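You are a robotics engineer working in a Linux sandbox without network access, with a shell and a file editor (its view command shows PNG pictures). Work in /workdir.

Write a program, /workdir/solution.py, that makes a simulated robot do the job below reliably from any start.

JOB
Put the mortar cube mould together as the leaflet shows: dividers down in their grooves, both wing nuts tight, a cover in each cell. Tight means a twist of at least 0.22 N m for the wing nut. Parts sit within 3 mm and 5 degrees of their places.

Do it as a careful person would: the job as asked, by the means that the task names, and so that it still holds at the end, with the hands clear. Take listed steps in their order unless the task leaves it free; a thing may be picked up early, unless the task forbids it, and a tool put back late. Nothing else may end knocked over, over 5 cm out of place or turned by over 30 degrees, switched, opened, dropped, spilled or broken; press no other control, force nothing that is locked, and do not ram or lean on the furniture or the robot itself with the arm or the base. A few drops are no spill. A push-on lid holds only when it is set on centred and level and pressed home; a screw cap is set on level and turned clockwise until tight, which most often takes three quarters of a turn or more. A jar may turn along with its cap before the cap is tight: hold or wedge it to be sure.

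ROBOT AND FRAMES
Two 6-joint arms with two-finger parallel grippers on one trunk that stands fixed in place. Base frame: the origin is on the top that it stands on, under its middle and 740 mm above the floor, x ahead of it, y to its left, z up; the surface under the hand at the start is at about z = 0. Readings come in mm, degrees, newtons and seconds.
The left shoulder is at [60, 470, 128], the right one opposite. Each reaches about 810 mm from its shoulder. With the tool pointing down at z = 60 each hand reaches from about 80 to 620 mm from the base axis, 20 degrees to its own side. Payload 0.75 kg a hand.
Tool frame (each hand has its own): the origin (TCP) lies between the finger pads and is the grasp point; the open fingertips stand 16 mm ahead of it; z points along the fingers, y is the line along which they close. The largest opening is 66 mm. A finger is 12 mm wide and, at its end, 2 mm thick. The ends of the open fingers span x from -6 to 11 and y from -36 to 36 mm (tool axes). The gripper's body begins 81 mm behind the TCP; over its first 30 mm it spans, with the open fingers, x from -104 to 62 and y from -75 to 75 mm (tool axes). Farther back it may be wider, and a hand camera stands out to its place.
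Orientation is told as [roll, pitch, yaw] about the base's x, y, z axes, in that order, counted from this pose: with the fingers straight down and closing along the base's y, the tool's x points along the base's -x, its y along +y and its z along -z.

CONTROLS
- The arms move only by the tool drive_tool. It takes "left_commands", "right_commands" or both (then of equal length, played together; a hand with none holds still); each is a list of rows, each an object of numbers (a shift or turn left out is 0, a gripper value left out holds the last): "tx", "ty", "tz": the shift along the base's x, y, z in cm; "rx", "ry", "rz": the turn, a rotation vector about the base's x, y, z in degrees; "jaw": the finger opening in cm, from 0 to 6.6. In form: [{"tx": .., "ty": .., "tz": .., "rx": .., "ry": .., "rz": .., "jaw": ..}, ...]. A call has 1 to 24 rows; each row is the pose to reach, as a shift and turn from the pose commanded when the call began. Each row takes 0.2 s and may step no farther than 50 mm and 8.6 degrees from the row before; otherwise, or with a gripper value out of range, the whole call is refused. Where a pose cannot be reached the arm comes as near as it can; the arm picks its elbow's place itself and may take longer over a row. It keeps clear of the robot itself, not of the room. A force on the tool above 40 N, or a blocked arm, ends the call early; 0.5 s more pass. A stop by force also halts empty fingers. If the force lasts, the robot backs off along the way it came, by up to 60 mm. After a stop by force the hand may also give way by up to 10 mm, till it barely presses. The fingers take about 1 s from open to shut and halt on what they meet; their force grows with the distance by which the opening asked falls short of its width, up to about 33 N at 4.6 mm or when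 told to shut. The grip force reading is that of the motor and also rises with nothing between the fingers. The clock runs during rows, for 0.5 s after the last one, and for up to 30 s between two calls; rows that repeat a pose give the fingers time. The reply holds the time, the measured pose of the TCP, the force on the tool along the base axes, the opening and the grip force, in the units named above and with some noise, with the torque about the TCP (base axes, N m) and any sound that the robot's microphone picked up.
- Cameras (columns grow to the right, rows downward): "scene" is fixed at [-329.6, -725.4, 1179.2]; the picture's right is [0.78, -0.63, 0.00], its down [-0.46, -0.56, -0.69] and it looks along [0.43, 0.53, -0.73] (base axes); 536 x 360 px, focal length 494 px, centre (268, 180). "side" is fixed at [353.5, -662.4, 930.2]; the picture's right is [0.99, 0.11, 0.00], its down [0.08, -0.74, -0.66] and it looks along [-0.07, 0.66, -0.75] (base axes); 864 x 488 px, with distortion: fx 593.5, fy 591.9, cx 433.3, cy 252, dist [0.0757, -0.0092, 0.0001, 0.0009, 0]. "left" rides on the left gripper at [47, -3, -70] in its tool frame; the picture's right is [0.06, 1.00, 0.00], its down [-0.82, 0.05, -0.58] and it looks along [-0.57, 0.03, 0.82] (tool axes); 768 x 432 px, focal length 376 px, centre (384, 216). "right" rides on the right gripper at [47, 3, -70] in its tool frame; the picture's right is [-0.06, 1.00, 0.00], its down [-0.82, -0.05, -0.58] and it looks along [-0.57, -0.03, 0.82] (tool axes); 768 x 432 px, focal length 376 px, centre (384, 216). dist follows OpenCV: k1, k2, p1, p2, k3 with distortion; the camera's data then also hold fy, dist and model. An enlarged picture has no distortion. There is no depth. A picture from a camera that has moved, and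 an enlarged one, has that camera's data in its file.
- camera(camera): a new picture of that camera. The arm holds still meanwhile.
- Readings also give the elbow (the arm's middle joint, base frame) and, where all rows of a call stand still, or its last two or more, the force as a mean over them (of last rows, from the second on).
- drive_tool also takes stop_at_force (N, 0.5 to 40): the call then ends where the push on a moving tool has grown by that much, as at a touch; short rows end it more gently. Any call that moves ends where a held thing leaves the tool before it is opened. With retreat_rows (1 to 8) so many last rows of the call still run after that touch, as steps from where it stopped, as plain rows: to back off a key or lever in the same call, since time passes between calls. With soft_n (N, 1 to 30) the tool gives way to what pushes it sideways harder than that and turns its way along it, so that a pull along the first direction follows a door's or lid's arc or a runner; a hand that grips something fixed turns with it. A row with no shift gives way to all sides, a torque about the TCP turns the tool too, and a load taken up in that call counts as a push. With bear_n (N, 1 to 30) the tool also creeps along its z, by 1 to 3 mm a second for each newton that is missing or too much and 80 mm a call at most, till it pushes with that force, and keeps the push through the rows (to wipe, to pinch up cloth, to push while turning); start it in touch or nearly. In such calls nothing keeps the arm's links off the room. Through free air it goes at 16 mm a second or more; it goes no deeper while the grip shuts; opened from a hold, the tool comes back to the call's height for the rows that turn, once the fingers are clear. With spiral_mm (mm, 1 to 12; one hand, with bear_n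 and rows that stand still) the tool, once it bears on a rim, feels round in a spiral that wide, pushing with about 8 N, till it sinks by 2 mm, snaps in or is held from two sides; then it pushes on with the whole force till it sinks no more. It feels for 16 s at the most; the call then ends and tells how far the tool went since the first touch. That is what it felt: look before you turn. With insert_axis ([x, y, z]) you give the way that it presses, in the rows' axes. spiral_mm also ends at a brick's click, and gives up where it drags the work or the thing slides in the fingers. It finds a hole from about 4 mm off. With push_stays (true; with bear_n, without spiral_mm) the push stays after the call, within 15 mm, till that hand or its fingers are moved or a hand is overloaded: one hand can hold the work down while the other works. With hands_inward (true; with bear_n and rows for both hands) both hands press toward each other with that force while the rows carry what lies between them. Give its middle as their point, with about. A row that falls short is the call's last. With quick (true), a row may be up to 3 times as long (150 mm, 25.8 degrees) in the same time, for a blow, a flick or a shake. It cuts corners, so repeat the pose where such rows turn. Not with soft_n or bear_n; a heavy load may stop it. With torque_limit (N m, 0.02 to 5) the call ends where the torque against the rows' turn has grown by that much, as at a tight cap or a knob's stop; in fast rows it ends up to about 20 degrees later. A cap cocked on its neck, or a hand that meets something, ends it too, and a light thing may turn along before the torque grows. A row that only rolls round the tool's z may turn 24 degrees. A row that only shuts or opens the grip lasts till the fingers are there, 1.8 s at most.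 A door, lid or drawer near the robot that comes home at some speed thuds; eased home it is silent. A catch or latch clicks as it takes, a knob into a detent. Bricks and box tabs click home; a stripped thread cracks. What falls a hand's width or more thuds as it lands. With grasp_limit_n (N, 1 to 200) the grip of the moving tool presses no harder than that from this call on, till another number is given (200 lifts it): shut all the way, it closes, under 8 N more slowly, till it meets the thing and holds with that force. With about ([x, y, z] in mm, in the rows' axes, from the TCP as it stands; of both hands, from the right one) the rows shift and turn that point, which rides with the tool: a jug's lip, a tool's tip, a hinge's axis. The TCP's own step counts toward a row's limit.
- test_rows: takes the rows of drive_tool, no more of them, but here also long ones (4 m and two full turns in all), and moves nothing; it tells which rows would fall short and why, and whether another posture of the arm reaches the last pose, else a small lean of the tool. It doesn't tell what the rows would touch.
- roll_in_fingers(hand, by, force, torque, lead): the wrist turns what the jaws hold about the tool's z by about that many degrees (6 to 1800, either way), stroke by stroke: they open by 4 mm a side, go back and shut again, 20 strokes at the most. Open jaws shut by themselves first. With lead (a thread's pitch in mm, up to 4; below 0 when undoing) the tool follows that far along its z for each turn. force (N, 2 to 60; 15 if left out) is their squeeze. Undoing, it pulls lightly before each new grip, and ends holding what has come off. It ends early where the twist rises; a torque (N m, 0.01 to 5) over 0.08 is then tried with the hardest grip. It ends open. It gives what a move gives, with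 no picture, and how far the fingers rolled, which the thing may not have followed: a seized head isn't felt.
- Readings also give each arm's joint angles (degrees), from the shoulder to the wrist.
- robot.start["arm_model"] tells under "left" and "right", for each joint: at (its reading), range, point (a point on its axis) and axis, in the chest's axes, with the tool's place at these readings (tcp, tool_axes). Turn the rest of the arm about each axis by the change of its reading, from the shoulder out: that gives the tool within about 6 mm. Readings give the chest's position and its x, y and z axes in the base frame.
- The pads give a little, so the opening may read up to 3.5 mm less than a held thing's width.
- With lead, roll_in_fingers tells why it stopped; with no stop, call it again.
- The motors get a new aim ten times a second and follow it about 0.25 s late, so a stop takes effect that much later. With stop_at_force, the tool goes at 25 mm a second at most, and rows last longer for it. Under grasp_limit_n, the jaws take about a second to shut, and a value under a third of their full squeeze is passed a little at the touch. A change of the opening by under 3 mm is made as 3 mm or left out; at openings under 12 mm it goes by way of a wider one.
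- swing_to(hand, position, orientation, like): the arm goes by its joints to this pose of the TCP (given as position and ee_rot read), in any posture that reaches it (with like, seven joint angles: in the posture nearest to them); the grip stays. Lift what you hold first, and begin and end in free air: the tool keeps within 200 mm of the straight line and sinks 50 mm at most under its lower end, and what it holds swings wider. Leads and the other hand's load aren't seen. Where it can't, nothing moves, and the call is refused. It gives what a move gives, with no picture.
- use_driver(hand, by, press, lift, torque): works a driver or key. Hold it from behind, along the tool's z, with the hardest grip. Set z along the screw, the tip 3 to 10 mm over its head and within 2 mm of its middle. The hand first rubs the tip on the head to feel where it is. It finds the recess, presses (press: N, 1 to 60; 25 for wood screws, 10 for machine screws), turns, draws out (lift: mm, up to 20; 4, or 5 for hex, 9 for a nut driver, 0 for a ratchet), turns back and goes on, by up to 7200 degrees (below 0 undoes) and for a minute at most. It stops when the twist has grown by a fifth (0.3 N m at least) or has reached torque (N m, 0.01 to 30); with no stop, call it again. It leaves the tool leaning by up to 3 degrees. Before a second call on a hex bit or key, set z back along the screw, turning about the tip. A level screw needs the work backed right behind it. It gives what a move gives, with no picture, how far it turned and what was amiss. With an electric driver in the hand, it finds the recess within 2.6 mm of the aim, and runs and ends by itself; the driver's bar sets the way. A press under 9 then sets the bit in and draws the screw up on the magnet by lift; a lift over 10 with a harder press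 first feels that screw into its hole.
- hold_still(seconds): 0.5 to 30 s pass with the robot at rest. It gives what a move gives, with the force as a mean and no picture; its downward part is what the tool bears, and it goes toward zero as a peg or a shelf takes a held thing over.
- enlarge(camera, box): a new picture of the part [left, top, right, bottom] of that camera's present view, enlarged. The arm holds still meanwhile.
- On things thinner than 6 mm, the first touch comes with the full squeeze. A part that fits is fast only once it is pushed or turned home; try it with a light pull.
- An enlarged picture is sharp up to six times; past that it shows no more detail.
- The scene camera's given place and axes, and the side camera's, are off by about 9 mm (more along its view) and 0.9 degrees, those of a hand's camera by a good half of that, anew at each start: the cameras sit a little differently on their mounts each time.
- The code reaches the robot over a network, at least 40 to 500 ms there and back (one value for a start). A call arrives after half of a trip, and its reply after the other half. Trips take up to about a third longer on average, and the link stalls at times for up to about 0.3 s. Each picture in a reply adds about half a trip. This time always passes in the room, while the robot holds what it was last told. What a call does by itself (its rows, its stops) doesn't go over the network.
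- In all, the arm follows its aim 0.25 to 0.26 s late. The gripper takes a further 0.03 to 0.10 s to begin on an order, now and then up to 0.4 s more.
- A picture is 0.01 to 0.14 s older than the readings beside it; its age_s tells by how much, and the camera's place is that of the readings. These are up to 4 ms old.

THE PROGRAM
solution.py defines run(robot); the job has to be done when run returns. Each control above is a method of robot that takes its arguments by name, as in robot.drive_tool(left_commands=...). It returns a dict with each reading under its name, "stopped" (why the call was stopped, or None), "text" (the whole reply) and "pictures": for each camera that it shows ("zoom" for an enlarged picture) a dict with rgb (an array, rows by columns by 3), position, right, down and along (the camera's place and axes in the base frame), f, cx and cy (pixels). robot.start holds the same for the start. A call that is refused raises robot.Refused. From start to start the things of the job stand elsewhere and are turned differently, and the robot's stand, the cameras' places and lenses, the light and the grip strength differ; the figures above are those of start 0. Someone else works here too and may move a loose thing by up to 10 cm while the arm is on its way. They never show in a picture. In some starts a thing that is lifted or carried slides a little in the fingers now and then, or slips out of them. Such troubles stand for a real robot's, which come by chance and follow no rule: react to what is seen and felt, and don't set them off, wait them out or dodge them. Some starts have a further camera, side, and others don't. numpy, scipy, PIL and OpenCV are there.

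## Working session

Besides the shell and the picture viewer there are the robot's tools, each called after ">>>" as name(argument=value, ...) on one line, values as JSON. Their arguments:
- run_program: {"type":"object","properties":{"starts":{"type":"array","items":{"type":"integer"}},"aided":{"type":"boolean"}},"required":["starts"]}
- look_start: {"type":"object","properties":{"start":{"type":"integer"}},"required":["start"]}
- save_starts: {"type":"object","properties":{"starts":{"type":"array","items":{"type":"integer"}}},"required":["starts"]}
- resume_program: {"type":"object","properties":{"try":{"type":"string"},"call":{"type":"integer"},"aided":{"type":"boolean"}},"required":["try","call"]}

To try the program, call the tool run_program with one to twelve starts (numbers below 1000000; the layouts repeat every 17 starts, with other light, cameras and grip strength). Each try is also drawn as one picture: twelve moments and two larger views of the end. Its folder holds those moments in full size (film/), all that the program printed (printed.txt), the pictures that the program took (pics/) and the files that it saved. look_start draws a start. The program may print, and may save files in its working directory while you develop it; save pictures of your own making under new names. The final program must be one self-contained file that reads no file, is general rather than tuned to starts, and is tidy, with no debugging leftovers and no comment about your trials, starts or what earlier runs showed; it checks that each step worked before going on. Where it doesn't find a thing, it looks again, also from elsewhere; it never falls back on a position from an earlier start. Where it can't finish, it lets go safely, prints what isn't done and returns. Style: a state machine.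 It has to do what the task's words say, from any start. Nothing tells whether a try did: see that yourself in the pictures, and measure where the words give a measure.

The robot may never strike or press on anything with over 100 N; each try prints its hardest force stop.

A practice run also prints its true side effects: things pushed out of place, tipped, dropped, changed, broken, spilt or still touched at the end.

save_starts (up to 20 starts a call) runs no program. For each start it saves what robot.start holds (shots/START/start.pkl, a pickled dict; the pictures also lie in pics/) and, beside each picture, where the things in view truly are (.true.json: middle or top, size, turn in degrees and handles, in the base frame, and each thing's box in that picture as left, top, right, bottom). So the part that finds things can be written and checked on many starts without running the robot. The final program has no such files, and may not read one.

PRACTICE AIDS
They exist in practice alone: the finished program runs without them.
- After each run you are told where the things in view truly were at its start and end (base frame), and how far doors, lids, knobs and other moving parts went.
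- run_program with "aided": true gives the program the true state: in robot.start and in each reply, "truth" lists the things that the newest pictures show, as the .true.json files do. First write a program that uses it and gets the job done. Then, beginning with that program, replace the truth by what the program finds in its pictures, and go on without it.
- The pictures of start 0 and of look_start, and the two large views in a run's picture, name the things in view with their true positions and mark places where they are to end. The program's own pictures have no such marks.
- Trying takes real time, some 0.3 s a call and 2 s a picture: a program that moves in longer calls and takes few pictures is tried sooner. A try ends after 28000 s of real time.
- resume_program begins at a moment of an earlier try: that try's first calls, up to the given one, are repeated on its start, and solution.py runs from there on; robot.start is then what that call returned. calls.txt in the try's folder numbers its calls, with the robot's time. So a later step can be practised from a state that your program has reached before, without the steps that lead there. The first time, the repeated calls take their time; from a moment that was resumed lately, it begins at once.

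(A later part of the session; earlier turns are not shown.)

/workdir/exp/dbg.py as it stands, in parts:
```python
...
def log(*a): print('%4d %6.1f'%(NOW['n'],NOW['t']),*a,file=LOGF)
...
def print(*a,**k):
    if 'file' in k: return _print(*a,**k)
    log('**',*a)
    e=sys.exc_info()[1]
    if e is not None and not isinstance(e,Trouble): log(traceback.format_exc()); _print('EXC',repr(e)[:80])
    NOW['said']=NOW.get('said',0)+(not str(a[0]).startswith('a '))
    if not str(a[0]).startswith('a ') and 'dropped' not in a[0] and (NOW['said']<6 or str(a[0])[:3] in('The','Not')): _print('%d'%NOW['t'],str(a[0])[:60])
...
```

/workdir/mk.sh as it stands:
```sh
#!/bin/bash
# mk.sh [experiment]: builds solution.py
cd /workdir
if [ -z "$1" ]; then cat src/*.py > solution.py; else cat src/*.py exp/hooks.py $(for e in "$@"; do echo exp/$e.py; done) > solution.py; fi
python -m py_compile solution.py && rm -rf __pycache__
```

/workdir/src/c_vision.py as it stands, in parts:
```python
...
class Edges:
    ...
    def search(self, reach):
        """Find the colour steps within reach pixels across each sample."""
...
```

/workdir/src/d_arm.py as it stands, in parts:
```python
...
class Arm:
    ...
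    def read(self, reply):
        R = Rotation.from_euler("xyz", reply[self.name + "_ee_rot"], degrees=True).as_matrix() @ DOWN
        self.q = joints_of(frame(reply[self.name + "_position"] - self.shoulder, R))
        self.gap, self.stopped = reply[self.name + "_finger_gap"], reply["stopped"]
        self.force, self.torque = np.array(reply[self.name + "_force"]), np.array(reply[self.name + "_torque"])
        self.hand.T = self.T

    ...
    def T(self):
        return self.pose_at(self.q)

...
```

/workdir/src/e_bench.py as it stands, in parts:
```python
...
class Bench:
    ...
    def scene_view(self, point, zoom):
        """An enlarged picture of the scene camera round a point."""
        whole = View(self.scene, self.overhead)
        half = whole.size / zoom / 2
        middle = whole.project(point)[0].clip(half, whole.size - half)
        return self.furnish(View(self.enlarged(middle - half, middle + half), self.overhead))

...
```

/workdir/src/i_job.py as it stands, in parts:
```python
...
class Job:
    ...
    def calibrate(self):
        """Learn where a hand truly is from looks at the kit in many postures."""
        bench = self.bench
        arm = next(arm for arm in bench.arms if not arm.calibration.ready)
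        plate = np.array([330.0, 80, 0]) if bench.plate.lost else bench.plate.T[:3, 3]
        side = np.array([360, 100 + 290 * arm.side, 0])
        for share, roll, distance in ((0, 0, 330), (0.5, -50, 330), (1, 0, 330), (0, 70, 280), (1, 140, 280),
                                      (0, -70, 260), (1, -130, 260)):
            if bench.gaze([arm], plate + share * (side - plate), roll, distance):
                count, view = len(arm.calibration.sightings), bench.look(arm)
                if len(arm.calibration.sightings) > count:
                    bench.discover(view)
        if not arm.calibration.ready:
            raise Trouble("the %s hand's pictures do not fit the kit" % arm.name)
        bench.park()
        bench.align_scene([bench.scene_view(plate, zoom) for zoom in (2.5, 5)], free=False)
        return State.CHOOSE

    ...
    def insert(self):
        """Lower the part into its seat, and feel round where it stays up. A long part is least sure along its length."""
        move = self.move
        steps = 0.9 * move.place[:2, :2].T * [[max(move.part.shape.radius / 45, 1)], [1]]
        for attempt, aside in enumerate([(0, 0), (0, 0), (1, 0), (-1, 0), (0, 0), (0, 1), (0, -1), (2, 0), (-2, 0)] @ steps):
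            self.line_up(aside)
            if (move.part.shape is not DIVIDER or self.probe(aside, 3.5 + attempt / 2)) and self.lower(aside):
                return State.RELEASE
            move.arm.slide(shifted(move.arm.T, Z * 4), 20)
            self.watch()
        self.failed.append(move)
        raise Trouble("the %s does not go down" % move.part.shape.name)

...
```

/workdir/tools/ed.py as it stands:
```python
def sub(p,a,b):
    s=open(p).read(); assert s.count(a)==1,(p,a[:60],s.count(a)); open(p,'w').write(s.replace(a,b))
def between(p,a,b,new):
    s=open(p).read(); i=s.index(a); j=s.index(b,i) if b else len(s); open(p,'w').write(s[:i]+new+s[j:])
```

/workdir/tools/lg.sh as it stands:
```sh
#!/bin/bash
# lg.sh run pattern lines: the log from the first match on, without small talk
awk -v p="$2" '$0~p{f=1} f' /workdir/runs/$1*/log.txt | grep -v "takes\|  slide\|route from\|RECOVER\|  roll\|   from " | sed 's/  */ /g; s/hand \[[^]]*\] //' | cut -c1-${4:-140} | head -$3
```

```bash
cd /workdir && cat src/h_wrench.py && for d in runs/065*; do grep -B1 "is tight" $d/log.txt | grep roll | awk '{printf "%s/%s ", $(NF-3), $(NF-1)}'; echo; done
```

```text
# ---------------------------------------------------------------- turning a wing nut


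class Wrench:
    """Open fingers that stand astride a nut's wings and turn it by rolling, half a turn for each stroke."""

    GAP, PLAY, LIFT = 29.0, 55.0, 28.0
    TIGHT = 0.5
    ROLL = np.eye(6)[5]

    def __init__(self, bench, nut):
        self.bench, self.nut, self.turned = bench, nut, 0.0
        self.stud = nut.seat.poses[0, :2, 3]
        self.place(yaw_of(nut.pose.T))
        self.arm, self.axis, self.low, self.high = self.stance()

    def place(self, yaw):
        """Put the nut on its stud, as far down as it has been turned."""
        z, plate = max(THREAD_TOP - self.turned / 360 * PITCH, SPACER_TOP), self.bench.plate.pose
        self.nut.put(plate.T @ flat(*self.stud, yaw, z), (0.2, 0.2, 0.5, 0, 0, 10), plate)

    def hands(self, arm, axis, rolls, lift):
        """The hand's poses at these readings of its last joint, so many mm above the wings' middle."""
        across = unit(np.cross(axis, X))
        R = np.c_[np.cross(across, axis), across, axis] @ spin(Z, [0, 180])
        q = arm.joints(frame(self.nut.T[:3, 3] + Z * (17 + 15 * (1 + axis[2]) + lift) - 8 * axis, R)).mean(0)
        return arm.pose_at(q + np.multiply.outer(np.asarray(rolls) - q[5], self.ROLL))

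    def hand(self, roll, lift=0.0):
        return self.hands(self.arm, self.axis, roll, lift)

    def stance(self):
        """The arm, the tool's axis and the span of rolls that leave the most room."""
        terrain, rolls, stances = self.bench.terrain(but=self.nut), np.arange(-162.0, 163, 6), []
        ways = spin(Z, np.arange(0, 360, 30)) @ X
        axes = [-Z] + [spin(way, tilt) @ -Z for tilt in (7, 14, 21, 27, 32, 37) for way in ways]
        for arm, axis in itertools.product(self.bench.arms, axes):
            hands = np.array([self.hands(arm, axis, rolls, lift) for lift in (SPACER_TOP - THREAD_TOP, self.LIFT)])
            strain = arm.strain(arm.joints(hands) * (1 - self.ROLL)).max()
            if np.isfinite(strain):
                fingers, palm = terrain.hand_room(hands, self.GAP)
                runs, count = ndimage.label(((fingers > 1) & (palm > 10)).all(0))
                span = max((rolls[runs == k + 1] for k in range(count)), key=len, default=[0])
                if np.ptp(span) >= 215:
                    cost = (angle(axis, -Z) / 15) ** 2 + 2 * strain + (360 - np.ptp(span)) / 100
                    stances.append((cost, arm, axis, max(span[0], span[-1] - 300), span[-1]))
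        if not stances:
            raise Trouble("no room to turn a wing nut")
        return min(stances, key=lambda stance: stance[0])[1:]

    def square(self):
        """The roll at which the wings run midway between the fingers, and the roll to come down at."""
        rolls = self.low - 35 + np.arange(0, 180, 2)
        roll = rolls[np.argmin(np.abs(self.hand(rolls)[:, :3, 1] @ self.nut.T[:3, 0]))]
        return roll, max(roll + 15, self.low)

    def stroke(self, by=180.0):
        """Turn the nut on by up to so many degrees. True once it is tight."""
        bench, arm, nut = self.bench, self.arm, self.nut
        bench.travel(arm, self.hand(self.square()[1], self.LIFT), self.GAP)
        bench.look(arm, nut, (0.4, 0.4, 1, 0, 0, 12))
        if nut.lost or norm(nut.pose.T[:2, 3] - self.stud) > 3:
            raise Trouble("a wing nut is not seen on its stud")
        self.place(yaw_of(nut.pose.T))
        square, entry = self.square()
        if abs(entry - arm.q[5]) > 40:
            bench.travel(arm, self.hand(entry, self.LIFT))
        arm.slide(self.hand(entry, 20), 60)
        arm.settle(self.hand(entry, 20), 1.2, 2)
        arm.slide(self.hand(entry), 50)
        arm.settle(self.hand(entry), 3, 1)
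        if arm.miss(self.hand(entry))[0][2] < -4:
            raise Trouble("the fingers came down on a wing")
        tight = self.roll(min(square + self.PLAY + by, self.high))
        turned = max(arm.q[5] - square - self.PLAY, 0)
        self.turned += turned
        self.place(yaw_of(nut.pose.T) - turned)
        arm.send([arm.aim - 20 * self.ROLL])
        arm.slide(self.hand(arm.q[5], self.LIFT), 100)
        return tight

    def roll(self, end):
        """Roll on to this reading of the last joint, by small steps where it goes hard. True where the nut holds."""
        arm, easy, sweep = self.arm, 3, 360
        for _ in range(60):
            if easy >= 3:
                easy, aim = 0, arm.aim + min(end - arm.q[5], sweep) * self.ROLL
                if not arm.send([aim], expect_stop=True, torque_limit=0.3):
                    sweep = 30
                elif arm.twist < 0.3 and arm.q[5] > end - 5:
                    break
            arm.send([arm.aim + 3 * self.ROLL])
            arm.wait()
            easy = easy + 1 if arm.twist < 0.2 else 0
            if arm.twist > self.TIGHT:
                return True
            if arm.q[5] > end or norm(arm.miss(self.hand(arm.q[5]))[0]) > 7:
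                break
        return False
0.62/1975 0.84/1928 0.79/1991 
0.58/1826 0.65/1861 0.54/1922 
0.54/1762 0.96/1750 0.74/1917 
0.53/1792 0.51/1861 0.98/1942 
0.51/1792 0.95/1888 0.86/1972 
0.54/1850 0.51/1749 0.93/1925 
0.57/1794 0.52/1750 0.56/1967 
0.58/1776 0.54/1749 0.85/1935 
0.58/1843 1.03/1856 0.79/1922 
0.53/1832 0.65/1749 0.74/1919 
0.53/1843 0.66/1907 0.90/1932 
0.51/1897 0.53/1877 0.55/1930 
```

```bash
cd /workdir && tools/lg.sh 065_start229 "CALIBRATE" 50 150 | grep -v "discover.*\[\] missing" | sed -n 9,34p; echo; grep -n "does not go down" -B75 runs/065_start223/log.txt | grep -v "slide\|takes" | grep "entry\|lower\|plan\|INSERT" | cut -d- -f2- | sed 's/  */ /g' | cut -c1-130
```

```text
 57 92.1 scene [0.58 2.23 -0.38 0.10 -0.02 -0.04] [0.81 10474.59]
 57 92.1 CALIBRATE
 62 103.5 look#10 x3 r sup [0.81 2041.87] 1.0s
 65 110.6 look#11 x1 r sup [0.81 3988.68] 0.6s
 69 119.8 look#12 x1 r sup [0.83 2177.01] 0.3s
 75 136.3 look#13 x1 r sup [0.87 973.13] 0.2s
 75 136.3 ** calibrate: the right hand's pictures do not fit the kit
 77 139.2 CALIBRATE
 81 147.4 look#14 x1 r sup [0.82 2873.95] 0.4s
 84 152.9 look#15 x1 r sup [0.80 3954.81] 0.5s
 89 163.2 look#16 x1 r sup [0.82 2357.18] 0.3s
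 95 180.4 look#17 x1 r sup [0.86 991.19] 0.2s
 100 193.8 scene [-0.16 0.44 0.80 0.02 0.00 -0.01] [0.82 10473.55]
 102 193.8 plan wall left at [498 244 0] -> seat [264 178 14] tilt 0/0 q3 83/119 cost 1.0 early 0 0.1s
 102 193.8 REACH
 104 201.3 look#18 x2 l sup [0.90 712.60] 0.6s | wall [0.2 -0.3 0.0 0.0 0.0 0.0] sup [0.97 315.40 0.97] gap 30.1 
 104 201.3 GRASP
 109 211.3 CARRY
 111 211.3 look#20 x1 l sup [0.85 2718.47] 0.5s | wall [0.1 -0.2 -0.2 1.0 -0.1 -0.1] sup [0.87 1437.12 0.85] gap 13.8 
 112 211.3 plan wall left at [499 243 27] -> seat [263 178 14] tilt 1/1 q3 81/118 cost 0.6 early 0 0.0s
 116 219.8 look#22 x1 l sup [0.86 4340.15] 0.8s | wall [-0.3 0.2 5.9 -0.9 0.1 -0.2] sup [0.91 979.06 0.86] gap 13.8 
 116 219.8 INSERT
 120 223.8 look#24 x1 l sup [0.86 4372.12] 0.8s | wall [-0.1 0.3 0.2 -1.2 -0.1 -0.2] sup [0.91 1015.51 0.86] gap 13.8 
 122 227.4 entry [0.3 0.6 14.7 0.1 -0.1 0.1]
 125 229.6 look#26 x1 l sup [0.87 4453.53] 0.7s | wall [0.1 0.2 -0.1 -1.1 0.1 -0.2] sup [0.91 1016.90 0.88] gap 13.8 
 128 233.1 look#28 x1 l sup [0.86 4430.83] 0.7s | wall [-0.0 0.3 -0.0 -2.3 0.0 -0.3] sup [0.88 1011.91 0.86] gap 13.8 

 504 836.9 lower False [2.3 -0.2 28.9 1.2 -2.1 -0.3] F [2.9 6.7 7.5]
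 513 850.0 entry [-3.3 0.3 35.6 0.1 0.2 -0.1]
 516 852.2 lower False [-5.9 1.1 33.5 2.7 0.1 -0.3] F [6.4 9.5 13.1]
 525 865.6 entry [0.3 -0.5 34.3 -0.1 -0.1 -0.1]
 528 867.8 lower False [-2.1 0.8 33.6 3.2 0.3 -0.5] F [5.4 9.0 13.9]
 537 880.5 entry [0.6 1.0 33.4 0.3 -0.2 0.1]
 540 882.8 lower False [0.7 2.0 32.6 1.8 0.0 -0.2] F [1.4 -0.2 11.3]
 555 902.5 entry [0.0 -0.1 34.1 -0.2 0.2 -0.0]
 558 904.7 lower False [0.6 0.9 33.0 3.1 0.4 -0.5] F [2.4 3.2 16.6]
 567 918.0 entry [5.6 -0.5 33.8 0.0 -0.2 -0.1]
 570 920.3 lower False [4.4 0.4 33.5 3.5 0.3 -0.1] F [5.1 8.7 14.1]
 579 933.6 entry [-5.8 0.5 34.0 -0.0 0.1 -0.2]
 582 935.8 lower False [-7.2 -0.3 33.6 2.7 0.3 -0.5] F [-1.2 -3.1 8.8]
```

```bash
cd /workdir && awk '/plan collar/{f=1} /a collar is in/{f=0} f' runs/065_start223/log.txt | grep "entry\|lower\|plan\|\*\*" | sed 's/  */ /g' | cut -c1-130 | sed -n '1,8p;20,40p'; echo; for d in runs/06[135]*; do awk '/INSERT/{n=0} /lower False/{n++} /\*\* a .* is in place/{ if(n>0) printf "%s:%d ", $5, n; n=0} /does not go down/{printf "FAIL(%s) ",$6}' $d/log.txt; done; echo
```

```text
 445 740.6 plan collar right at [392 -199 0] -> seat [343 51 64] tilt 10/10 q3 101/59 cost 1.9 early 24 0.1s
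 459 769.2 plan collar right at [394 -197 26] -> seat [343 51 64] tilt 10/11 q3 98/57 cost 1.2 early 24 0.0s
 471 797.3 entry [0.3 -0.1 34.0 0.2 0.2 0.2]
 474 799.5 lower False [-0.2 0.2 33.2 2.3 0.1 -0.2] F [2.9 3.2 14.6]
 483 811.4 entry [-0.5 -0.4 36.6 -0.2 0.1 -0.2]
 486 813.8 lower False [-3.0 0.8 33.9 5.4 -0.0 -0.5] F [5.8 10.7 14.9]
 501 834.6 entry [3.6 0.2 34.3 0.0 -0.2 0.2]
 504 836.9 lower False [2.3 -0.2 28.9 1.2 -2.1 -0.3] F [2.9 6.7 7.5]
 582 935.8 lower False [-7.2 -0.3 33.6 2.7 0.3 -0.5] F [-1.2 -3.1 8.8]
 585 939.4 ** insert: the collar does not go down
 591 945.7 plan collar right at [341 59 107] -> seat [343 51 64] tilt 10/16 q3 48/66 cost 0.9 early 24 0.0s
 606 965.2 entry [0.5 -0.7 34.5 -0.1 -0.1 -0.1]
 609 967.4 lower False [-1.7 0.5 33.3 1.7 0.2 -0.1] F [1.4 1.8 10.6]
 618 979.6 entry [-0.6 0.3 36.8 0.2 -0.1 -0.2]
 621 982.1 lower False [-2.9 -0.7 33.9 3.3 0.6 0.0] F [5.1 8.4 14.6]
 636 1002.2 entry [2.4 -0.7 33.5 -0.1 0.2 0.0]
 639 1004.4 lower True [2.0 0.2 26.4 0.0 0.1 0.1] F [1.3 2.8 4.0]

divider:1 cover:1 wing:1 divider:1 collar:1 wing:1 wall:1 divider:1 spacer:1 spacer:3 cover:1 FAIL(collar) collar:2 wing:1 wall:3 cover:1 cover:1 divider:1 
```

```bash
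cd /workdir && tools/lg.sh 065_start222 "303.. \\\\*\\\\* reach" 24 170; grep -n "slid in" -B7 runs/065_start227/log.txt | grep -v takes | cut -d- -f2- | sed 's/  */ /g; s/hand \[[^]]*\] //' | cut -c1-150
```

```text
 214 303.0 ** reach: the divider is not where it was
 216 307.6 SEEK
 219 311.0 look#66 x3 l sup [0.78 3270.35] 1.0s | divider [0.0 0.0 0.0 0.0 -0.0 -0.0] sup [0.09 141.69 0.07] gap 65.7 
 219 311.0 discover 0.3s [] missing ['divider'] 
 222 317.4 look#67 x3 l sup [0.82 2562.53] 1.1s | divider [26.7 -6.0 5.6 -3.7 3.1 -4.5] sup [0.73 244.26 0.61] gap 65.7 
 222 317.4 BACK divider [388 411 11] [0.73 244.26]
 224 317.4 plan divider left at [370 351 6] -> seat [389 124 14] tilt 0/0 q3 122/81 cost 1.4 early 0 0.2s
 224 317.4 REACH
 227 324.2 look#69 x1 l sup [0.81 4110.45] 1.0s | divider [0.2 0.2 -0.1 -0.0 -0.2 0.4] sup [0.74 341.65 0.69] gap 19.4 
 227 324.2 GRASP
 232 334.0 CARRY
 234 334.0 look#71 x1 l sup [0.83 3421.58] 0.8s | divider [-0.7 0.5 1.3 -0.9 0.6 -0.2] sup [0.79 328.85 0.72] gap 5.3 
 235 334.0 plan divider left at [371 352 29] -> seat [389 124 14] tilt 1/1 q3 119/80 cost 0.6 early 0 0.0s
 238 340.3 look#73 x1 l sup [0.88 3965.46] 0.8s | divider [0.0 0.4 -0.0 -0.9 -0.2 -0.2] sup [0.83 303.25 0.82] gap 5.3 
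 238 340.3 INSERT
 242 343.3 look#75 x1 l sup [0.88 3896.11] 0.8s | divider [0.1 0.3 -0.0 -0.7 -0.3 -0.1] sup [0.84 305.76 0.81] gap 5.3 
 247 348.2 look#77 x1 l sup [0.88 3595.48] 0.7s | divider [-0.1 0.4 0.0 -0.9 0.5 -0.1] sup [0.85 291.35 0.80] gap 5.3 
 247 348.2 entry [0.1 -0.8 46.5 0.3 -0.0 0.2]
 250 351.0 look#79 x1 l sup [0.86 3424.37] 0.7s | divider [-0.1 0.4 0.2 -1.0 -0.0 -0.1] sup [0.83 268.14 0.76] gap 5.3 
 253 354.2 look#81 x1 l sup [0.86 3013.54] 0.7s | divider [-0.1 0.4 0.1 -1.2 0.1 -0.0] sup [0.84 234.53 0.78] gap 5.3 
 256 357.4 look#83 x1 l sup [0.83 2630.98] 0.7s | divider [0.2 0.3 -0.2 -1.0 0.2 0.2] sup [0.82 191.22 0.78] gap 5.3 
 259 360.4 look#85 x1 l sup [0.83 2496.77] 0.7s | divider [-0.4 0.4 -0.1 -2.1 0.8 -0.1] sup [0.81 153.34 0.77] gap 5.3 
 259 360.4 lower True [0.2 -1.0 -0.3 0.6 -0.9 0.3] F [5.4 -6.0 16.1]
 259 360.4 RELEASE
 362 558.7 slide [-0.4 -1.0 1.5] dq [-0.24 -0.01 0.30 0.37 -0.51 -0.61] err [-0.09 0.04 -0.36 -0.06 0.31 0.12] F [4 -10 2] 
 364 558.7 look#131 x1 l sup [0.85 2100.37] 0.7s | divider [-0.1 0.3 0.5 0.3 -0.6 0.6] sup [0.83 191.14 0.58] gap 5.6 
 365 561.5 slide [-0.0 0.5 0.1] dq [-0.05 0.12 0.65 0.53 -0.62 -0.92] err [-0.03 -0.15 0.28 0.20 -0.19 0.03] F [2 -2 5] 
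 366 562.9 slide [-0.8 -1.8 0.1] dq [0.03 0.31 -0.03 -0.12 -0.16 -0.25] err [-0.15 -0.12 0.22 0.09 -0.59 -0.47] F [-2 4 2] 
 367 564.9 slide [-1.0 0.8 -2.1] dq [0.17 -0.42 -1.13 -0.39 1.85 1.25] err [-0.10 0.13 0.21 0.07 0.08 -0.11] F [-0 -1 -9] 
 368 566.1 slide [-0.5 0.9 -0.7] dq [0.10 0.08 0.16 0.05 -0.58 -0.20] err [-0.01 0.17 -0.18 -0.11 0.51 0.47] F [-1 1 3] 
 370 566.1 look#133 x1 l sup [0.85 2055.20] 0.6s | divider [-0.2 0.6 -0.1 -0.4 -1.1 0.5] sup [0.81 174.04 0.54] gap 5.6 
266: 370 566.1 ** insert: the divider has slid in the fingers
-
 400 602.4 slide [-0.6 0.2 0.1] dq [0.32 0.26 0.64 -0.67 -1.24 -0.38] err [-0.04 -0.14 0.20 -0.03 -0.12 0.14] F [0 -2 6] push
 402 602.4 look#147 x1 l sup [0.84 1887.03] 0.7s | divider [0.2 -0.0 -0.1 1.6 1.0 0.6] sup [0.79 213.65 0.62] gap 5.6 
 403 606.7 slide [-0.8 -0.3 3.3] dq [0.56 0.49 2.18 -0.51 -3.76 -0.70] err [-0.19 -0.43 0.13 0.30 0.05 0.05] F [-0 -5 12] push
 405 606.7 look#149 x2 l sup [0.70 1734.82] 1.1s | divider [-4.8 0.4 -3.0 1.0 23.6 0.6] sup [0.77 160.58 0.76] gap 5.6 
 405 606.7 lower False [0.8 5.5 29.6 24.1 -0.7 -0.2] F [-0.1 -4.9 12.0]
 406 610.6 slide [0.3 0.5 -1.6] dq [0.01 -0.30 -0.33 -0.17 0.55 0.35] err [0.08 -0.04 0.40 0.07 -0.53 0.06] F [2 -3 -4] 
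 408 610.6 look#151 x1 l sup [0.83 1794.25] 0.6s | divider [0.5 0.5 -0.2 0.6 1.1 0.8] sup [0.79 168.54 0.78] gap 5.6 
298: 408 610.6 ** insert: the divider has slid in the fingers
```

```bash
cd /workdir && cat > tools/drops.py <<'E'
import glob,re,collections,os
C=collections.Counter(); D=collections.defaultdict(list); runs=0
for d in sorted(glob.glob('/workdir/runs/0*')):
    if not os.path.exists(d+'/log.txt'): continue
    L=open(d+'/log.txt').read().split('\n')
    if any('dropped' in l for l in L) or not any('SURVEY' in l for l in L[:3]): continue
    runs+=1; shape=None; n=0
    for i,l in enumerate(L):
        m=re.search(r'plan (.*?) (left|right) at',l)
        if m: shape=m[1]
        if l.endswith('GRASP'): C[shape]+=1
        if 'STOP' in l and 'left the tool' in l: D[shape].append('%s:r%s'%(d.split('/')[-1].replace('_start','/'),re.search(r'row (\d+)',l)[1]))
print(runs)
for s in C: print(s,C[s],len(D[s]),' '.join(D[s]))
E
python tools/drops.py; cat exp/drop.py
```

```text
98
wall 223 6 033/76:r17 038/68:r9 038/75:r8 049/148:r6 049/149:r7 061/205:r7
divider 350 3 038/86:r6 061/198:r15 063/219:r9
collar 79 2 065/222:r8 065/222:r8
spacer 150 0 
wing nut 303 15 030/55:r15 033/68:r8 033/68:r9 038/75:r9 038/89:r7 046/120:r6 046/120:r12 046/128:r7 047/150:r8 057/192:r8 061/205:r3 061/206:r7 061/206:r6 061/209:r7 065/224:r9
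cover 186 0 
# deliberate drops in mid-carry, to practise the recovery; each part of DROPS falls once
START=int(os.getcwd().split('start')[-1]); RNG=np.random.default_rng(START); DROPS=[]; DROPPED=[]
_follow2=Arm.follow
def follow2(self,path,*a,**k):
    if NOW['state']=='carry' and self.held and self.held.shape in DROPS and self.held not in DROPPED and len(path)>4:
        s=self.held.shape; DROPPED.append(self.held); n=max(1,int(len(path)*RNG.uniform(.25,.95))); _follow2(self,path[:n],*a,**k)
        log('DROP',s.name,v(self.held.middle,0)); _print('%d DROP %s'%(NOW['t'],s.name))
        self.grip(min(self.gap+22,66)); self.wait(); self.grip(0); raise Trouble('dropped')
    _follow2(self,path,*a,**k)
Arm.follow=follow2
```

```bash
cd /workdir && awk '/plan collar/{f=1} /a collar is in/{f=0} f' runs/065_start222/log.txt | grep "plan\|rummage\|STOP\|discover.*\[(" | sed 's/  */ /g' | cut -c1-130; sed -i 's/\[\[max(move.part.shape.radius \/ 45, 1)\], \[1\]\]/[[np.clip(move.part.shape.radius \/ 45, 1, 2.4)], [1]]/' src/i_job.py; grep -n "radius / 45" src/i_job.py; cat src/d_arm.py
```

```text
 377 539.5 plan collar right at [407 -163 0] -> seat [387 152 64] tilt 40/40 q3 116/58 cost 4.2 early 24 0.1s
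 390 561.2 plan collar right at [407 -162 26] -> seat [387 152 64] tilt 41/40 q3 115/57 cost 2.3 early 24 0.0s
 391 564.6 STOP drive_tool stopped in row 8 (right hand): the held thing left the tool; the commanded pose is now the measured one
 398 571.8 rummage collar [407 -127 134] [413 -114 10] up [0.00 0.00 1.00] yaw 11 free False 29s 
 400 571.8 plan collar right at [413 -114 0] -> SPOT [210 70 0] tilt 10/10 q3 100/77 cost 6.5 early 0 0.7s
 413 620.0 plan collar right at [413 -113 27] -> SPOT [210 70 0] tilt 10/10 q3 98/77 cost 6.0 early 0 0.7s
 414 624.3 STOP drive_tool stopped in row 8 (right hand): the held thing left the tool; the commanded pose is now the measured one
 421 633.1 rummage collar [416 -98 135] [426 -141 10] up [0.00 0.00 1.00] yaw 171 free False 28s 
 423 633.1 plan collar right at [426 -141 0] -> seat [387 152 64] tilt 40/40 q3 102/58 cost 4.1 early 24 0.0s
 436 679.9 plan collar right at [427 -142 26] -> seat [387 152 64] tilt 40/40 q3 101/57 cost 2.2 early 24 0.0s
261:        steps = 0.9 * move.place[:2, :2].T * [[np.clip(move.part.shape.radius / 45, 1, 2.4)], [1]]

# ---------------------------------------------------------------- the arms

UPPER_ARM, FOREARM, HAND = np.array([59.57, 0, 300.04]), 300.0, 199.75
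FULL_OPENING = 66.0


class Trouble(Exception):
    """A step did not work out."""


def links(q):
    """From the shoulder: the tool's frame, and a point on each joint's axis with that axis."""
    q = np.moveaxis(q, -1, 0)
    upper = spin(Z, q[0]) @ spin(Y, q[1])
    lower = upper @ spin(Y, q[2])
    rolled = lower @ spin(Z, q[3])
    R = rolled @ spin(Y, q[4]) @ spin(Z, q[5])
    elbow = upper @ UPPER_ARM
    wrist = elbow + FOREARM * lower[..., 2]
    axes = [Z + 0 * elbow, upper[..., 1], upper[..., 1], lower[..., 2], rolled[..., 1], R[..., 2]]
    return (frame(wrist + HAND * R[..., 2], R),
            np.stack([0 * elbow, 0 * elbow, elbow, wrist, wrist, wrist], -2), np.stack(axes, -2))


def joints_of(T):
    """The joint angles, elbow up, that bring the tool nearest to T, from the shoulder."""
    x, y, z = np.moveaxis(T[..., :3, 3] - HAND * T[..., :3, 2], -1, 0)
    upper = norm(UPPER_ARM)
    cos = np.clip((x * x + y * y + z * z - upper ** 2 - FOREARM ** 2) / (2 * upper * FOREARM), -1, 1)
    bend, crank = np.arccos(cos), np.arctan2(UPPER_ARM[0], UPPER_ARM[2])
    lean = np.arctan2(np.hypot(x, y), z) - np.arctan2(FOREARM * np.sin(bend), upper + FOREARM * cos)
    waist, shoulder, elbow = np.degrees([np.arctan2(y, x), lean - crank, bend + crank])
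    M = spin(Y, -shoulder - elbow) @ spin(Z, -waist) @ T[..., :3, :3]
    wrist = np.degrees([np.arctan2(M[..., 1, 2], M[..., 0, 2]), np.arccos(np.clip(M[..., 2, 2], -1, 1)),
                        np.arctan2(M[..., 2, 1], -M[..., 2, 0])])
    return np.stack([waist, shoulder, elbow, *wrist], -1)


def torques(q, load=0.0):
    """What the arm's weight and a load at the tool put on each joint, in N m."""
    T, points, axes = links(q)
    elbow, wrist = points[..., 2, :], points[..., 3, :]
    total = np.zeros(np.shape(q))
    for weight, middle, count in ((7.8, 0.65 * elbow, 2), (7.4, 0.45 * elbow + 0.55 * wrist, 3),
                                  (7.8, T[..., :3, :] @ [-12, 0, -115, 1], 6), (load, T[..., :3, 3], 6)):
        lever = middle[..., None, :] - points
        total[..., :count] += weight * (lever[..., 0] * axes[..., 1] - lever[..., 1] * axes[..., 0])[..., :count] / 1000
    return total


class Calibration:
    """Where a hand truly is for given joint readings, learnt from its camera's pictures.

    Its numbers: the joints' offsets, their give under weight, the shoulder's pose, the tool's pose.
    """

    SIGMA = np.r_[[3] * 6, 0, [0.2] * 5, 16, 16, 7, [0.4] * 3, [1.5] * 3, [0.4] * 3]
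    FLOOR = np.diag(np.repeat([0.4, 0.1], 3) ** 2)

    def __init__(self, shoulder):
        self.shoulder, self.sightings = shoulder, []
        self.errors, self.spread = np.zeros(24), np.eye(24)

    @property
    def ready(self):
        return len(self.sightings) >= 4

    @property
    def shift(self):
        """How far the robot stands from where the frame of the pictures has it."""
        return (self.errors * self.SIGMA)[12:15] * [1, 1, 0]

    def _parts(self, q, load):
        offsets, give, base, tool = np.split(self.errors * self.SIGMA, 4)
        return offsets + give * torques(q, load), nudge(frame(self.shoulder), base), nudge(np.eye(4), tool)

    def pose(self, q, load=0.0):
        bend, base, tool = self._parts(q, load)
        return base @ links(q + bend)[0] @ tool

    def joints(self, T, load=0.0):
        _, base, tool = self._parts(np.zeros(6), 0)
        q = joints_of(inv(base) @ T @ inv(tool))
        return q - self._parts(q - self.errors[:6] * self.SIGMA[:6], load)[0]

    def slopes(self, q):
        T, points, axes = links(q + self._parts(q, 0)[0])
        p, R = T[:3, 3], T[:3, :3]

        def turning(points, axes):
            return np.c_[np.radians(np.cross(axes, p - points)) @ R, axes @ R].T

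        joints = turning(points, axes)
        shifts = np.r_[R.T, np.zeros((3, 3))]
        return np.c_[joints, joints * torques(q), shifts, turning(0, np.eye(3)), np.eye(6)] * self.SIGMA

    def doubt(self, q):
        J = self.slopes(q)
        return np.sqrt(np.diag(J @ self.spread @ J.T + self.FLOOR))

    def learn(self, q, hand):
        self.sightings.append((q, hand.T, np.linalg.inv(hand.spread + self.FLOOR)))
        for _ in range(3 if len(self.sightings) < 8 else 1):
            H, pull = np.eye(24), -self.errors
            for q, T, weight in self.sightings:
                J, miss = self.slopes(q), step_between(self.pose(q), T)
                if len(self.sightings) > 5:
                    weight = weight / (1 + miss @ weight @ miss / 30)
                H, pull = H + J.T @ weight @ J, pull + J.T @ weight @ miss
            self.spread = np.linalg.inv(H)
            self.errors = self.errors + self.spread @ pull


class Arm:
    """One arm. Its joints stick till their aim is a band ahead, so every move aims that much beyond."""

    LOW, HIGH = np.array([-75.5, -30, 34, -160, 15, -168]), np.array([63, 67, 160, 160, 122, 168])
    STIFFNESS = np.array([4.0, 2.1, 3.0, 0.7, 1.4, 0.4])
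    JOINT_STEP = np.array([4.0, 4.0, 4.5, 7.0, 6.0, 7.5])

    def __init__(self, robot, name):
        self.robot, self.name, self.side = robot, name, 1 if name == "left" else -1
        self.shoulder = np.array([60.0, 470.0 * self.side, 128.0])
        self.calibration = Calibration(self.shoulder)
        self.low, self.high = self.LOW.copy(), self.HIGH.copy()
        self.low[0], self.high[0] = sorted([self.side * self.LOW[0], self.side * self.HIGH[0]])
        self.parked = np.array([-5.0, -10, 90, 0, 100, 0] if name == "left" else [-45.0, 20, 75, 0, 85, 0])
        self.offset, self.hand = np.eye(4), Pose(np.eye(4), (1, 1))
        self.held, self.jaw = None, FULL_OPENING
        self.wait()
        self.aim = self.q - self.sag(self.q)
        camera = camera_frame(robot.camera(camera=name)["pictures"][name])
        self.mount = Pose(inv(shifted(links(self.q)[0], self.shoulder)) @ camera, (3.5, 3.5, 5, 0.35, 0.35, 0.35))

    def find_camera(self):
        """Learn how the hand's camera sits from the fingers in its pictures."""
        views = []
        for jaw in (36, 10, FULL_OPENING):
            self.grip(jaw)
            views.append(View(self.robot.camera(camera=self.name)["pictures"][self.name], self.mount))
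            views[-1].bodies = gripper(np.eye(4), self.gap)[:2]
        if Fit(views, [self.mount]).support()[0] < 0.6:
            self.mount.T = self.mount.prior
            raise Trouble("the %s camera does not show the fingers" % self.name)

    def read(self, reply):
        R = Rotation.from_euler("xyz", reply[self.name + "_ee_rot"], degrees=True).as_matrix() @ DOWN
        self.q = joints_of(frame(reply[self.name + "_position"] - self.shoulder, R))
        self.gap, self.stopped = reply[self.name + "_finger_gap"], reply["stopped"]
        self.force, self.torque = np.array(reply[self.name + "_force"]), np.array(reply[self.name + "_torque"])
        self.hand.T = self.T

    @property
    def load(self):
        return self.held.shape.weight if self.held else 0.0

    @property
    def twist(self):
        """The torque against a roll that turns clockwise as the hand sees it, in N m."""
        return -self.torque @ self.T[:3, 2]

    def pose_at(self, q):
        T = self.calibration.pose(q, self.load)
        return frame(T[..., :3, 3] + self.offset[:3, 3], self.offset[:3, :3] @ T[..., :3, :3])

    @property
    def T(self):
        return self.pose_at(self.q)

    def limbs(self):
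        ends = links(self.q)[1][1:4] + self.shoulder
        across = spin(Z, self.q[0]) @ Y
        return [Body(LIMB, frame(a, np.c_[np.cross(across, unit(b - a)), across, unit(b - a)]))
                for a, b in zip(ends, ends[1:])]

    def seen_at(self, T):
        """Take T as the hand's true pose, here and nearby."""
        model = self.calibration.pose(self.q, self.load)
        self.offset, self.hand.T = frame(T[:3, 3] - model[:3, 3], T[:3, :3] @ model[:3, :3].T), T

    def joints(self, T):
        plain = frame(T[..., :3, 3] - self.offset[:3, 3], self.offset[:3, :3].T @ T[..., :3, :3])
        return self.calibration.joints(plain, self.load)

    def farthest_back(self, q):
        """The least shoulder angle at which the upper arm stays off a wall beside the robot."""
        return -np.degrees(np.arcsin(0.25 / np.sin(np.radians(-self.side * q[..., 0])).clip(0.25, 1)))

    def room(self, q):
        """How many degrees the joint nearest to its limit has left."""
        return np.minimum(np.minimum(q - self.low, self.high - q).min(-1), q[..., 1] - self.farthest_back(q))

    def strain(self, q, load=0.0):
        """How awkward a posture is. Stretched or folded far, the arm reads its joints' friction as a large force."""
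        room, elbow = self.room(q), q[..., 2]
        cost = (25 / (elbow - 22 - load / 2).clip(1)) ** 4 + (34 / (172 - elbow).clip(1)) ** 4
        cost += 3 / (room.clip(0) + 3) + (8 / q[..., 4].clip(1)) ** 2
        return np.where(room < 0, np.inf, cost)

    def band(self, q):
        return np.array([0.12, 0.35 + 0.1 * abs(torques(q, self.load)[1]), 0.42, 0.18, 0.23, 0.17])

    def sag(self, q):
        weight = torques(q)
        return (torques(q, self.load) - weight) / self.STIFFNESS + weight * [0, 0.2, 0.1, 0, 0, 0]

    def rows(self, aims, **more):
        """The rows of one call that lead through these joint aims."""
        start, turned, rows = links(self.aim)[0], np.zeros(3), []
        for T in links(np.array(aims))[0]:
            short = turn_of(T[:3, :3] @ start[:3, :3].T)
            turned = min(short, short - 360 * unit(short), key=lambda vector: norm(vector - turned))
            values = np.r_[(T[:3, 3] - start[:3, 3]) / 10, turned]
            rows.append(dict(zip(("tx", "ty", "tz", "rx", "ry", "rz"), map(float, values)), **more))
        return {self.name + "_commands": rows}

    def send(self, aims, jaw=None, expect_stop=False, **options):
        """Play joint aims, one for each row or more where a step is too long. False after an expected stop."""
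        steps, last = [], self.aim
        for aim in aims:
            step = step_between(links(last)[0], links(aim)[0])
            count = int(max(norm(step[:3]) / 47, norm(step[3:]) / 8.2)) + 1
            steps += list(np.linspace(last, aim, count + 1)[1:])
            last = aim
        self.jaw = self.jaw if jaw is None else jaw
        for first in range(0, len(steps), 24):
            call = steps[first:first + 24]
            self.read(self.robot.drive_tool(**self.rows(call, jaw=self.jaw / 10), **options))
            self.aim = self.q - self.sag(self.q) if self.stopped else call[-1]
            if self.stopped and not expect_stop:
                raise Trouble("the %s hand was stopped: %s" % (self.name, self.stopped))
            if self.stopped:
                return False
        return True

    def reaches(self, hands):
        """Whether the robot itself finds these poses, in turn, in reach and clear of its body."""
        goals = self.joints(np.array(hands))
        above = goals[0] + [0, -15, 0, 0, 15, 0]
        lead = np.linspace(self.aim, above.clip(self.low, self.high), 15)[1:]
        verdict = self.robot.test_rows(**self.rows([*lead, *goals])).get(self.name + " hand would fall short", "")
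        return all(int(row) <= len(lead) for row in re.findall(r"\d+", verdict.split("(")[0]))

    def follow(self, path, jaw=None, relax=True, free=True, **options):
        """Move through joint angles, one set for each row.

        With relax the joints end unstrained. A free move is one that touches nothing:
        what it falls short by is then put down to the model and not to a push.
        """
        path = np.array([self.q, *path])
        moving = np.ptp(path, axis=0) > 0.04
        ways = np.sign(np.diff(path, axis=0)) * moving
        ways = np.vstack([ways[:1], ways])
        aims = [q - self.sag(q) + way * self.band(q) for q, way in zip(path, ways)]
        aims += [aims[-1], path[-1] - self.sag(path[-1])] if relax else []
        before = self.q
        if self.send(aims, jaw, **options) and free:
            band, neutral = self.band(self.q), self.q - self.sag(self.q)
            slid = (ways[-1] * (self.q - before) > 0.3) | (np.ptp(path, axis=0) > 3)
            self.aim = neutral + np.where(slid, 0 if relax else ways[-1] * band,
                                          np.clip(self.aim - neutral, -band, band))

    def duration(self, path):
        """The rows that each leg of a path needs. Near full stretch a brisk move reads as a large force."""
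        steps = np.abs(np.diff(path, axis=0)) / self.JOINT_STEP
        steps[:, 1:3] /= ((np.minimum(path[1:], path[:-1])[:, 2:3] - 38) / 45).clip(0.2, 1)
        return steps.max(1)

    @staticmethod
    def eased(count):
        """Shares of a way for about so many rows at full speed, with a gentle start and end."""
        steps = np.ones(int(np.ceil(count)))
        steps = np.r_[0.5, steps, 0.55, 0.2] if count > 1.5 else steps if count > 0 else np.ones(1)
        return np.cumsum(steps) / steps.sum()

    def line(self, T, speed=100.0):
        """Joint angles along the straight way to T, at a speed in mm a second."""
        start = self.T
        step = step_between(start, T)
        count = max(norm(step[:3]) / (0.2 * speed), self.duration(np.array([self.q, self.joints(T)]))[0])
        return [self.joints(nudge(start, share * step)) for share in self.eased(count)]

    def slide(self, T, speed=100.0, **how):
        self.follow(self.line(T, speed), **how)

    def miss(self, T):
        """How far the hand is from T: the shift along the base's axes and the turn in degrees."""
        now = self.T
        return T[:3, 3] - now[:3, 3], norm(turn_of(T[:3, :3] @ now[:3, :3].T))

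    def settle(self, T, within=1.0, tries=4):
        for _ in range(tries):
            shift, twist = self.miss(T)
            if norm(shift) < within and twist < 0.4 + 0.3 * within:
                break
            self.slide(T, 40)

    def relax(self):
        """Stop pushing."""
        self.send([self.q - self.sag(self.q)])

    def grip(self, jaw):
        """Open or shut the fingers where the hand is."""
        self.send([self.aim], jaw)

    def grips(self, width):
        """Whether the shut fingers have something of about this width between them."""
        return max(width - 5, 1.5) < self.gap < width + 4

    def wait(self, seconds=0.5):
        self.read(self.robot.hold_still(seconds=seconds))


def finger_skin(gap):
    return np.vstack([shape.skin + Y * side * gap / 2 for side, shape in FINGERS.items()])


def gripper(hand, gap):
    return [Body(shape, hand, frame(Y * side * gap / 2)) for side, shape in FINGERS.items()] + [Body(PALM, hand)]
```

```bash
cd /workdir && python - <<'E'
import sys; sys.path.insert(0,'tools')
from ed import *
J='src/i_job.py'
sub(J,'''        plate = np.array([330.0, 80, 0]) if bench.plate.lost else bench.plate.T[:3, 3]
        side = np.array([360, 100 + 290 * arm.side, 0])
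''','''        middle = np.r_[np.mean(bench.AREA, 0), 0]
        kit, side = middle if bench.plate.lost else bench.plate.T[:3, 3], middle + Y * (290 * arm.side - 20)
''')
sub(J,"plate + share * (side - plate)","kit + share * (side - kit)")
sub(J,"bench.scene_view(plate, zoom)","bench.scene_view(kit, zoom)")
E
cat exp/walls.py; sed -i 's/n=max(1,int(len(path)\*RNG.uniform(.25,.95)))/n=min(int(RNG.integers(5,15)),len(path)-1)/' exp/drop.py; echo 'DROPS[:]=[NUT]' > exp/nuts.py; ./mk.sh dbg drop nuts; cat src/a_geometry.py | sed -n 1,75p; awk 'length>130{print FILENAME": "FNR": "length}' src/*.py
```

```text
DROPS=[WALL,DIVIDER]; UNTIL=lambda job: not job.empty(job.steps[0]+job.steps[1]) or NOW['t']>3000
_follow3=Arm.follow
def follow3(self,path,*a,**k):
    # one wall and two dividers fall
    if self.held and self.held not in DROPPED and sum(p.shape is self.held.shape for p in DROPPED)>=(1 if self.held.shape is WALL else 2): DROPPED.append(self.held)
    _follow3(self,path,*a,**k)
Arm.follow=follow3
import copy
import itertools
import re
from enum import Enum, auto

import cv2
import numpy as np
from scipy import ndimage
from scipy.spatial import ConvexHull
from scipy.spatial.transform import Rotation

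# ---------------------------------------------------------------- geometry

X, Y, Z = np.eye(3)
DOWN = np.diag([-1.0, 1.0, -1.0])
norm, inv = np.linalg.norm, np.linalg.inv


def unit(v):
    return v / np.maximum(norm(v, axis=-1, keepdims=True), 1e-12)


def turn(vector):
    """Rotation matrix of a rotation vector in degrees."""
    return cv2.Rodrigues(np.radians(np.asarray(vector, float)))[0]


def turn_of(R):
    """Rotation vector in degrees of a rotation matrix."""
    return Rotation.from_matrix(R[:3, :3]).as_rotvec(degrees=True)


def spin(axis, degrees):
    """Rotation matrices about a unit axis, for one angle or an array of them."""
    x, y, z = axis
    a, K = np.radians(np.asarray(degrees, float))[..., None, None], np.array([[0, -z, y], [z, 0, -x], [-y, x, 0]])
    return np.eye(3) + np.sin(a) * K + (1 - np.cos(a)) * (K @ K)


def frame(p=(0, 0, 0), R=np.eye(3)):
    T = np.zeros(np.broadcast_shapes(np.shape(p)[:-1], R.shape[:-2]) + (4, 4))
    T[..., :3, :3], T[..., :3, 3], T[..., 3, 3] = R, p, 1
    return T


def flat(x, y, yaw, z=0.0):
    return frame((x, y, z), spin(Z, yaw))


def carry(T, points):
    return np.asarray(points, float) @ T[:3, :3].T + T[:3, 3]


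def nudge(T, step):
    """T shifted and turned (mm, degrees) in its own axes."""
    return T @ frame(step[:3], turn(step[3:]))


def step_between(A, B):
    D = inv(A) @ B
    return np.r_[D[:3, 3], turn_of(D)]


def shifted(T, v):
    return frame(T[..., :3, 3] + v, T[..., :3, :3])


def yaw_of(T):
    return np.degrees(np.arctan2(T[1, 0], T[0, 0]))


def angle(a, b):
    return np.degrees(np.arccos(np.clip(unit(a) @ unit(b), -1, 1)))


src/i_job.py: 124: 133
```

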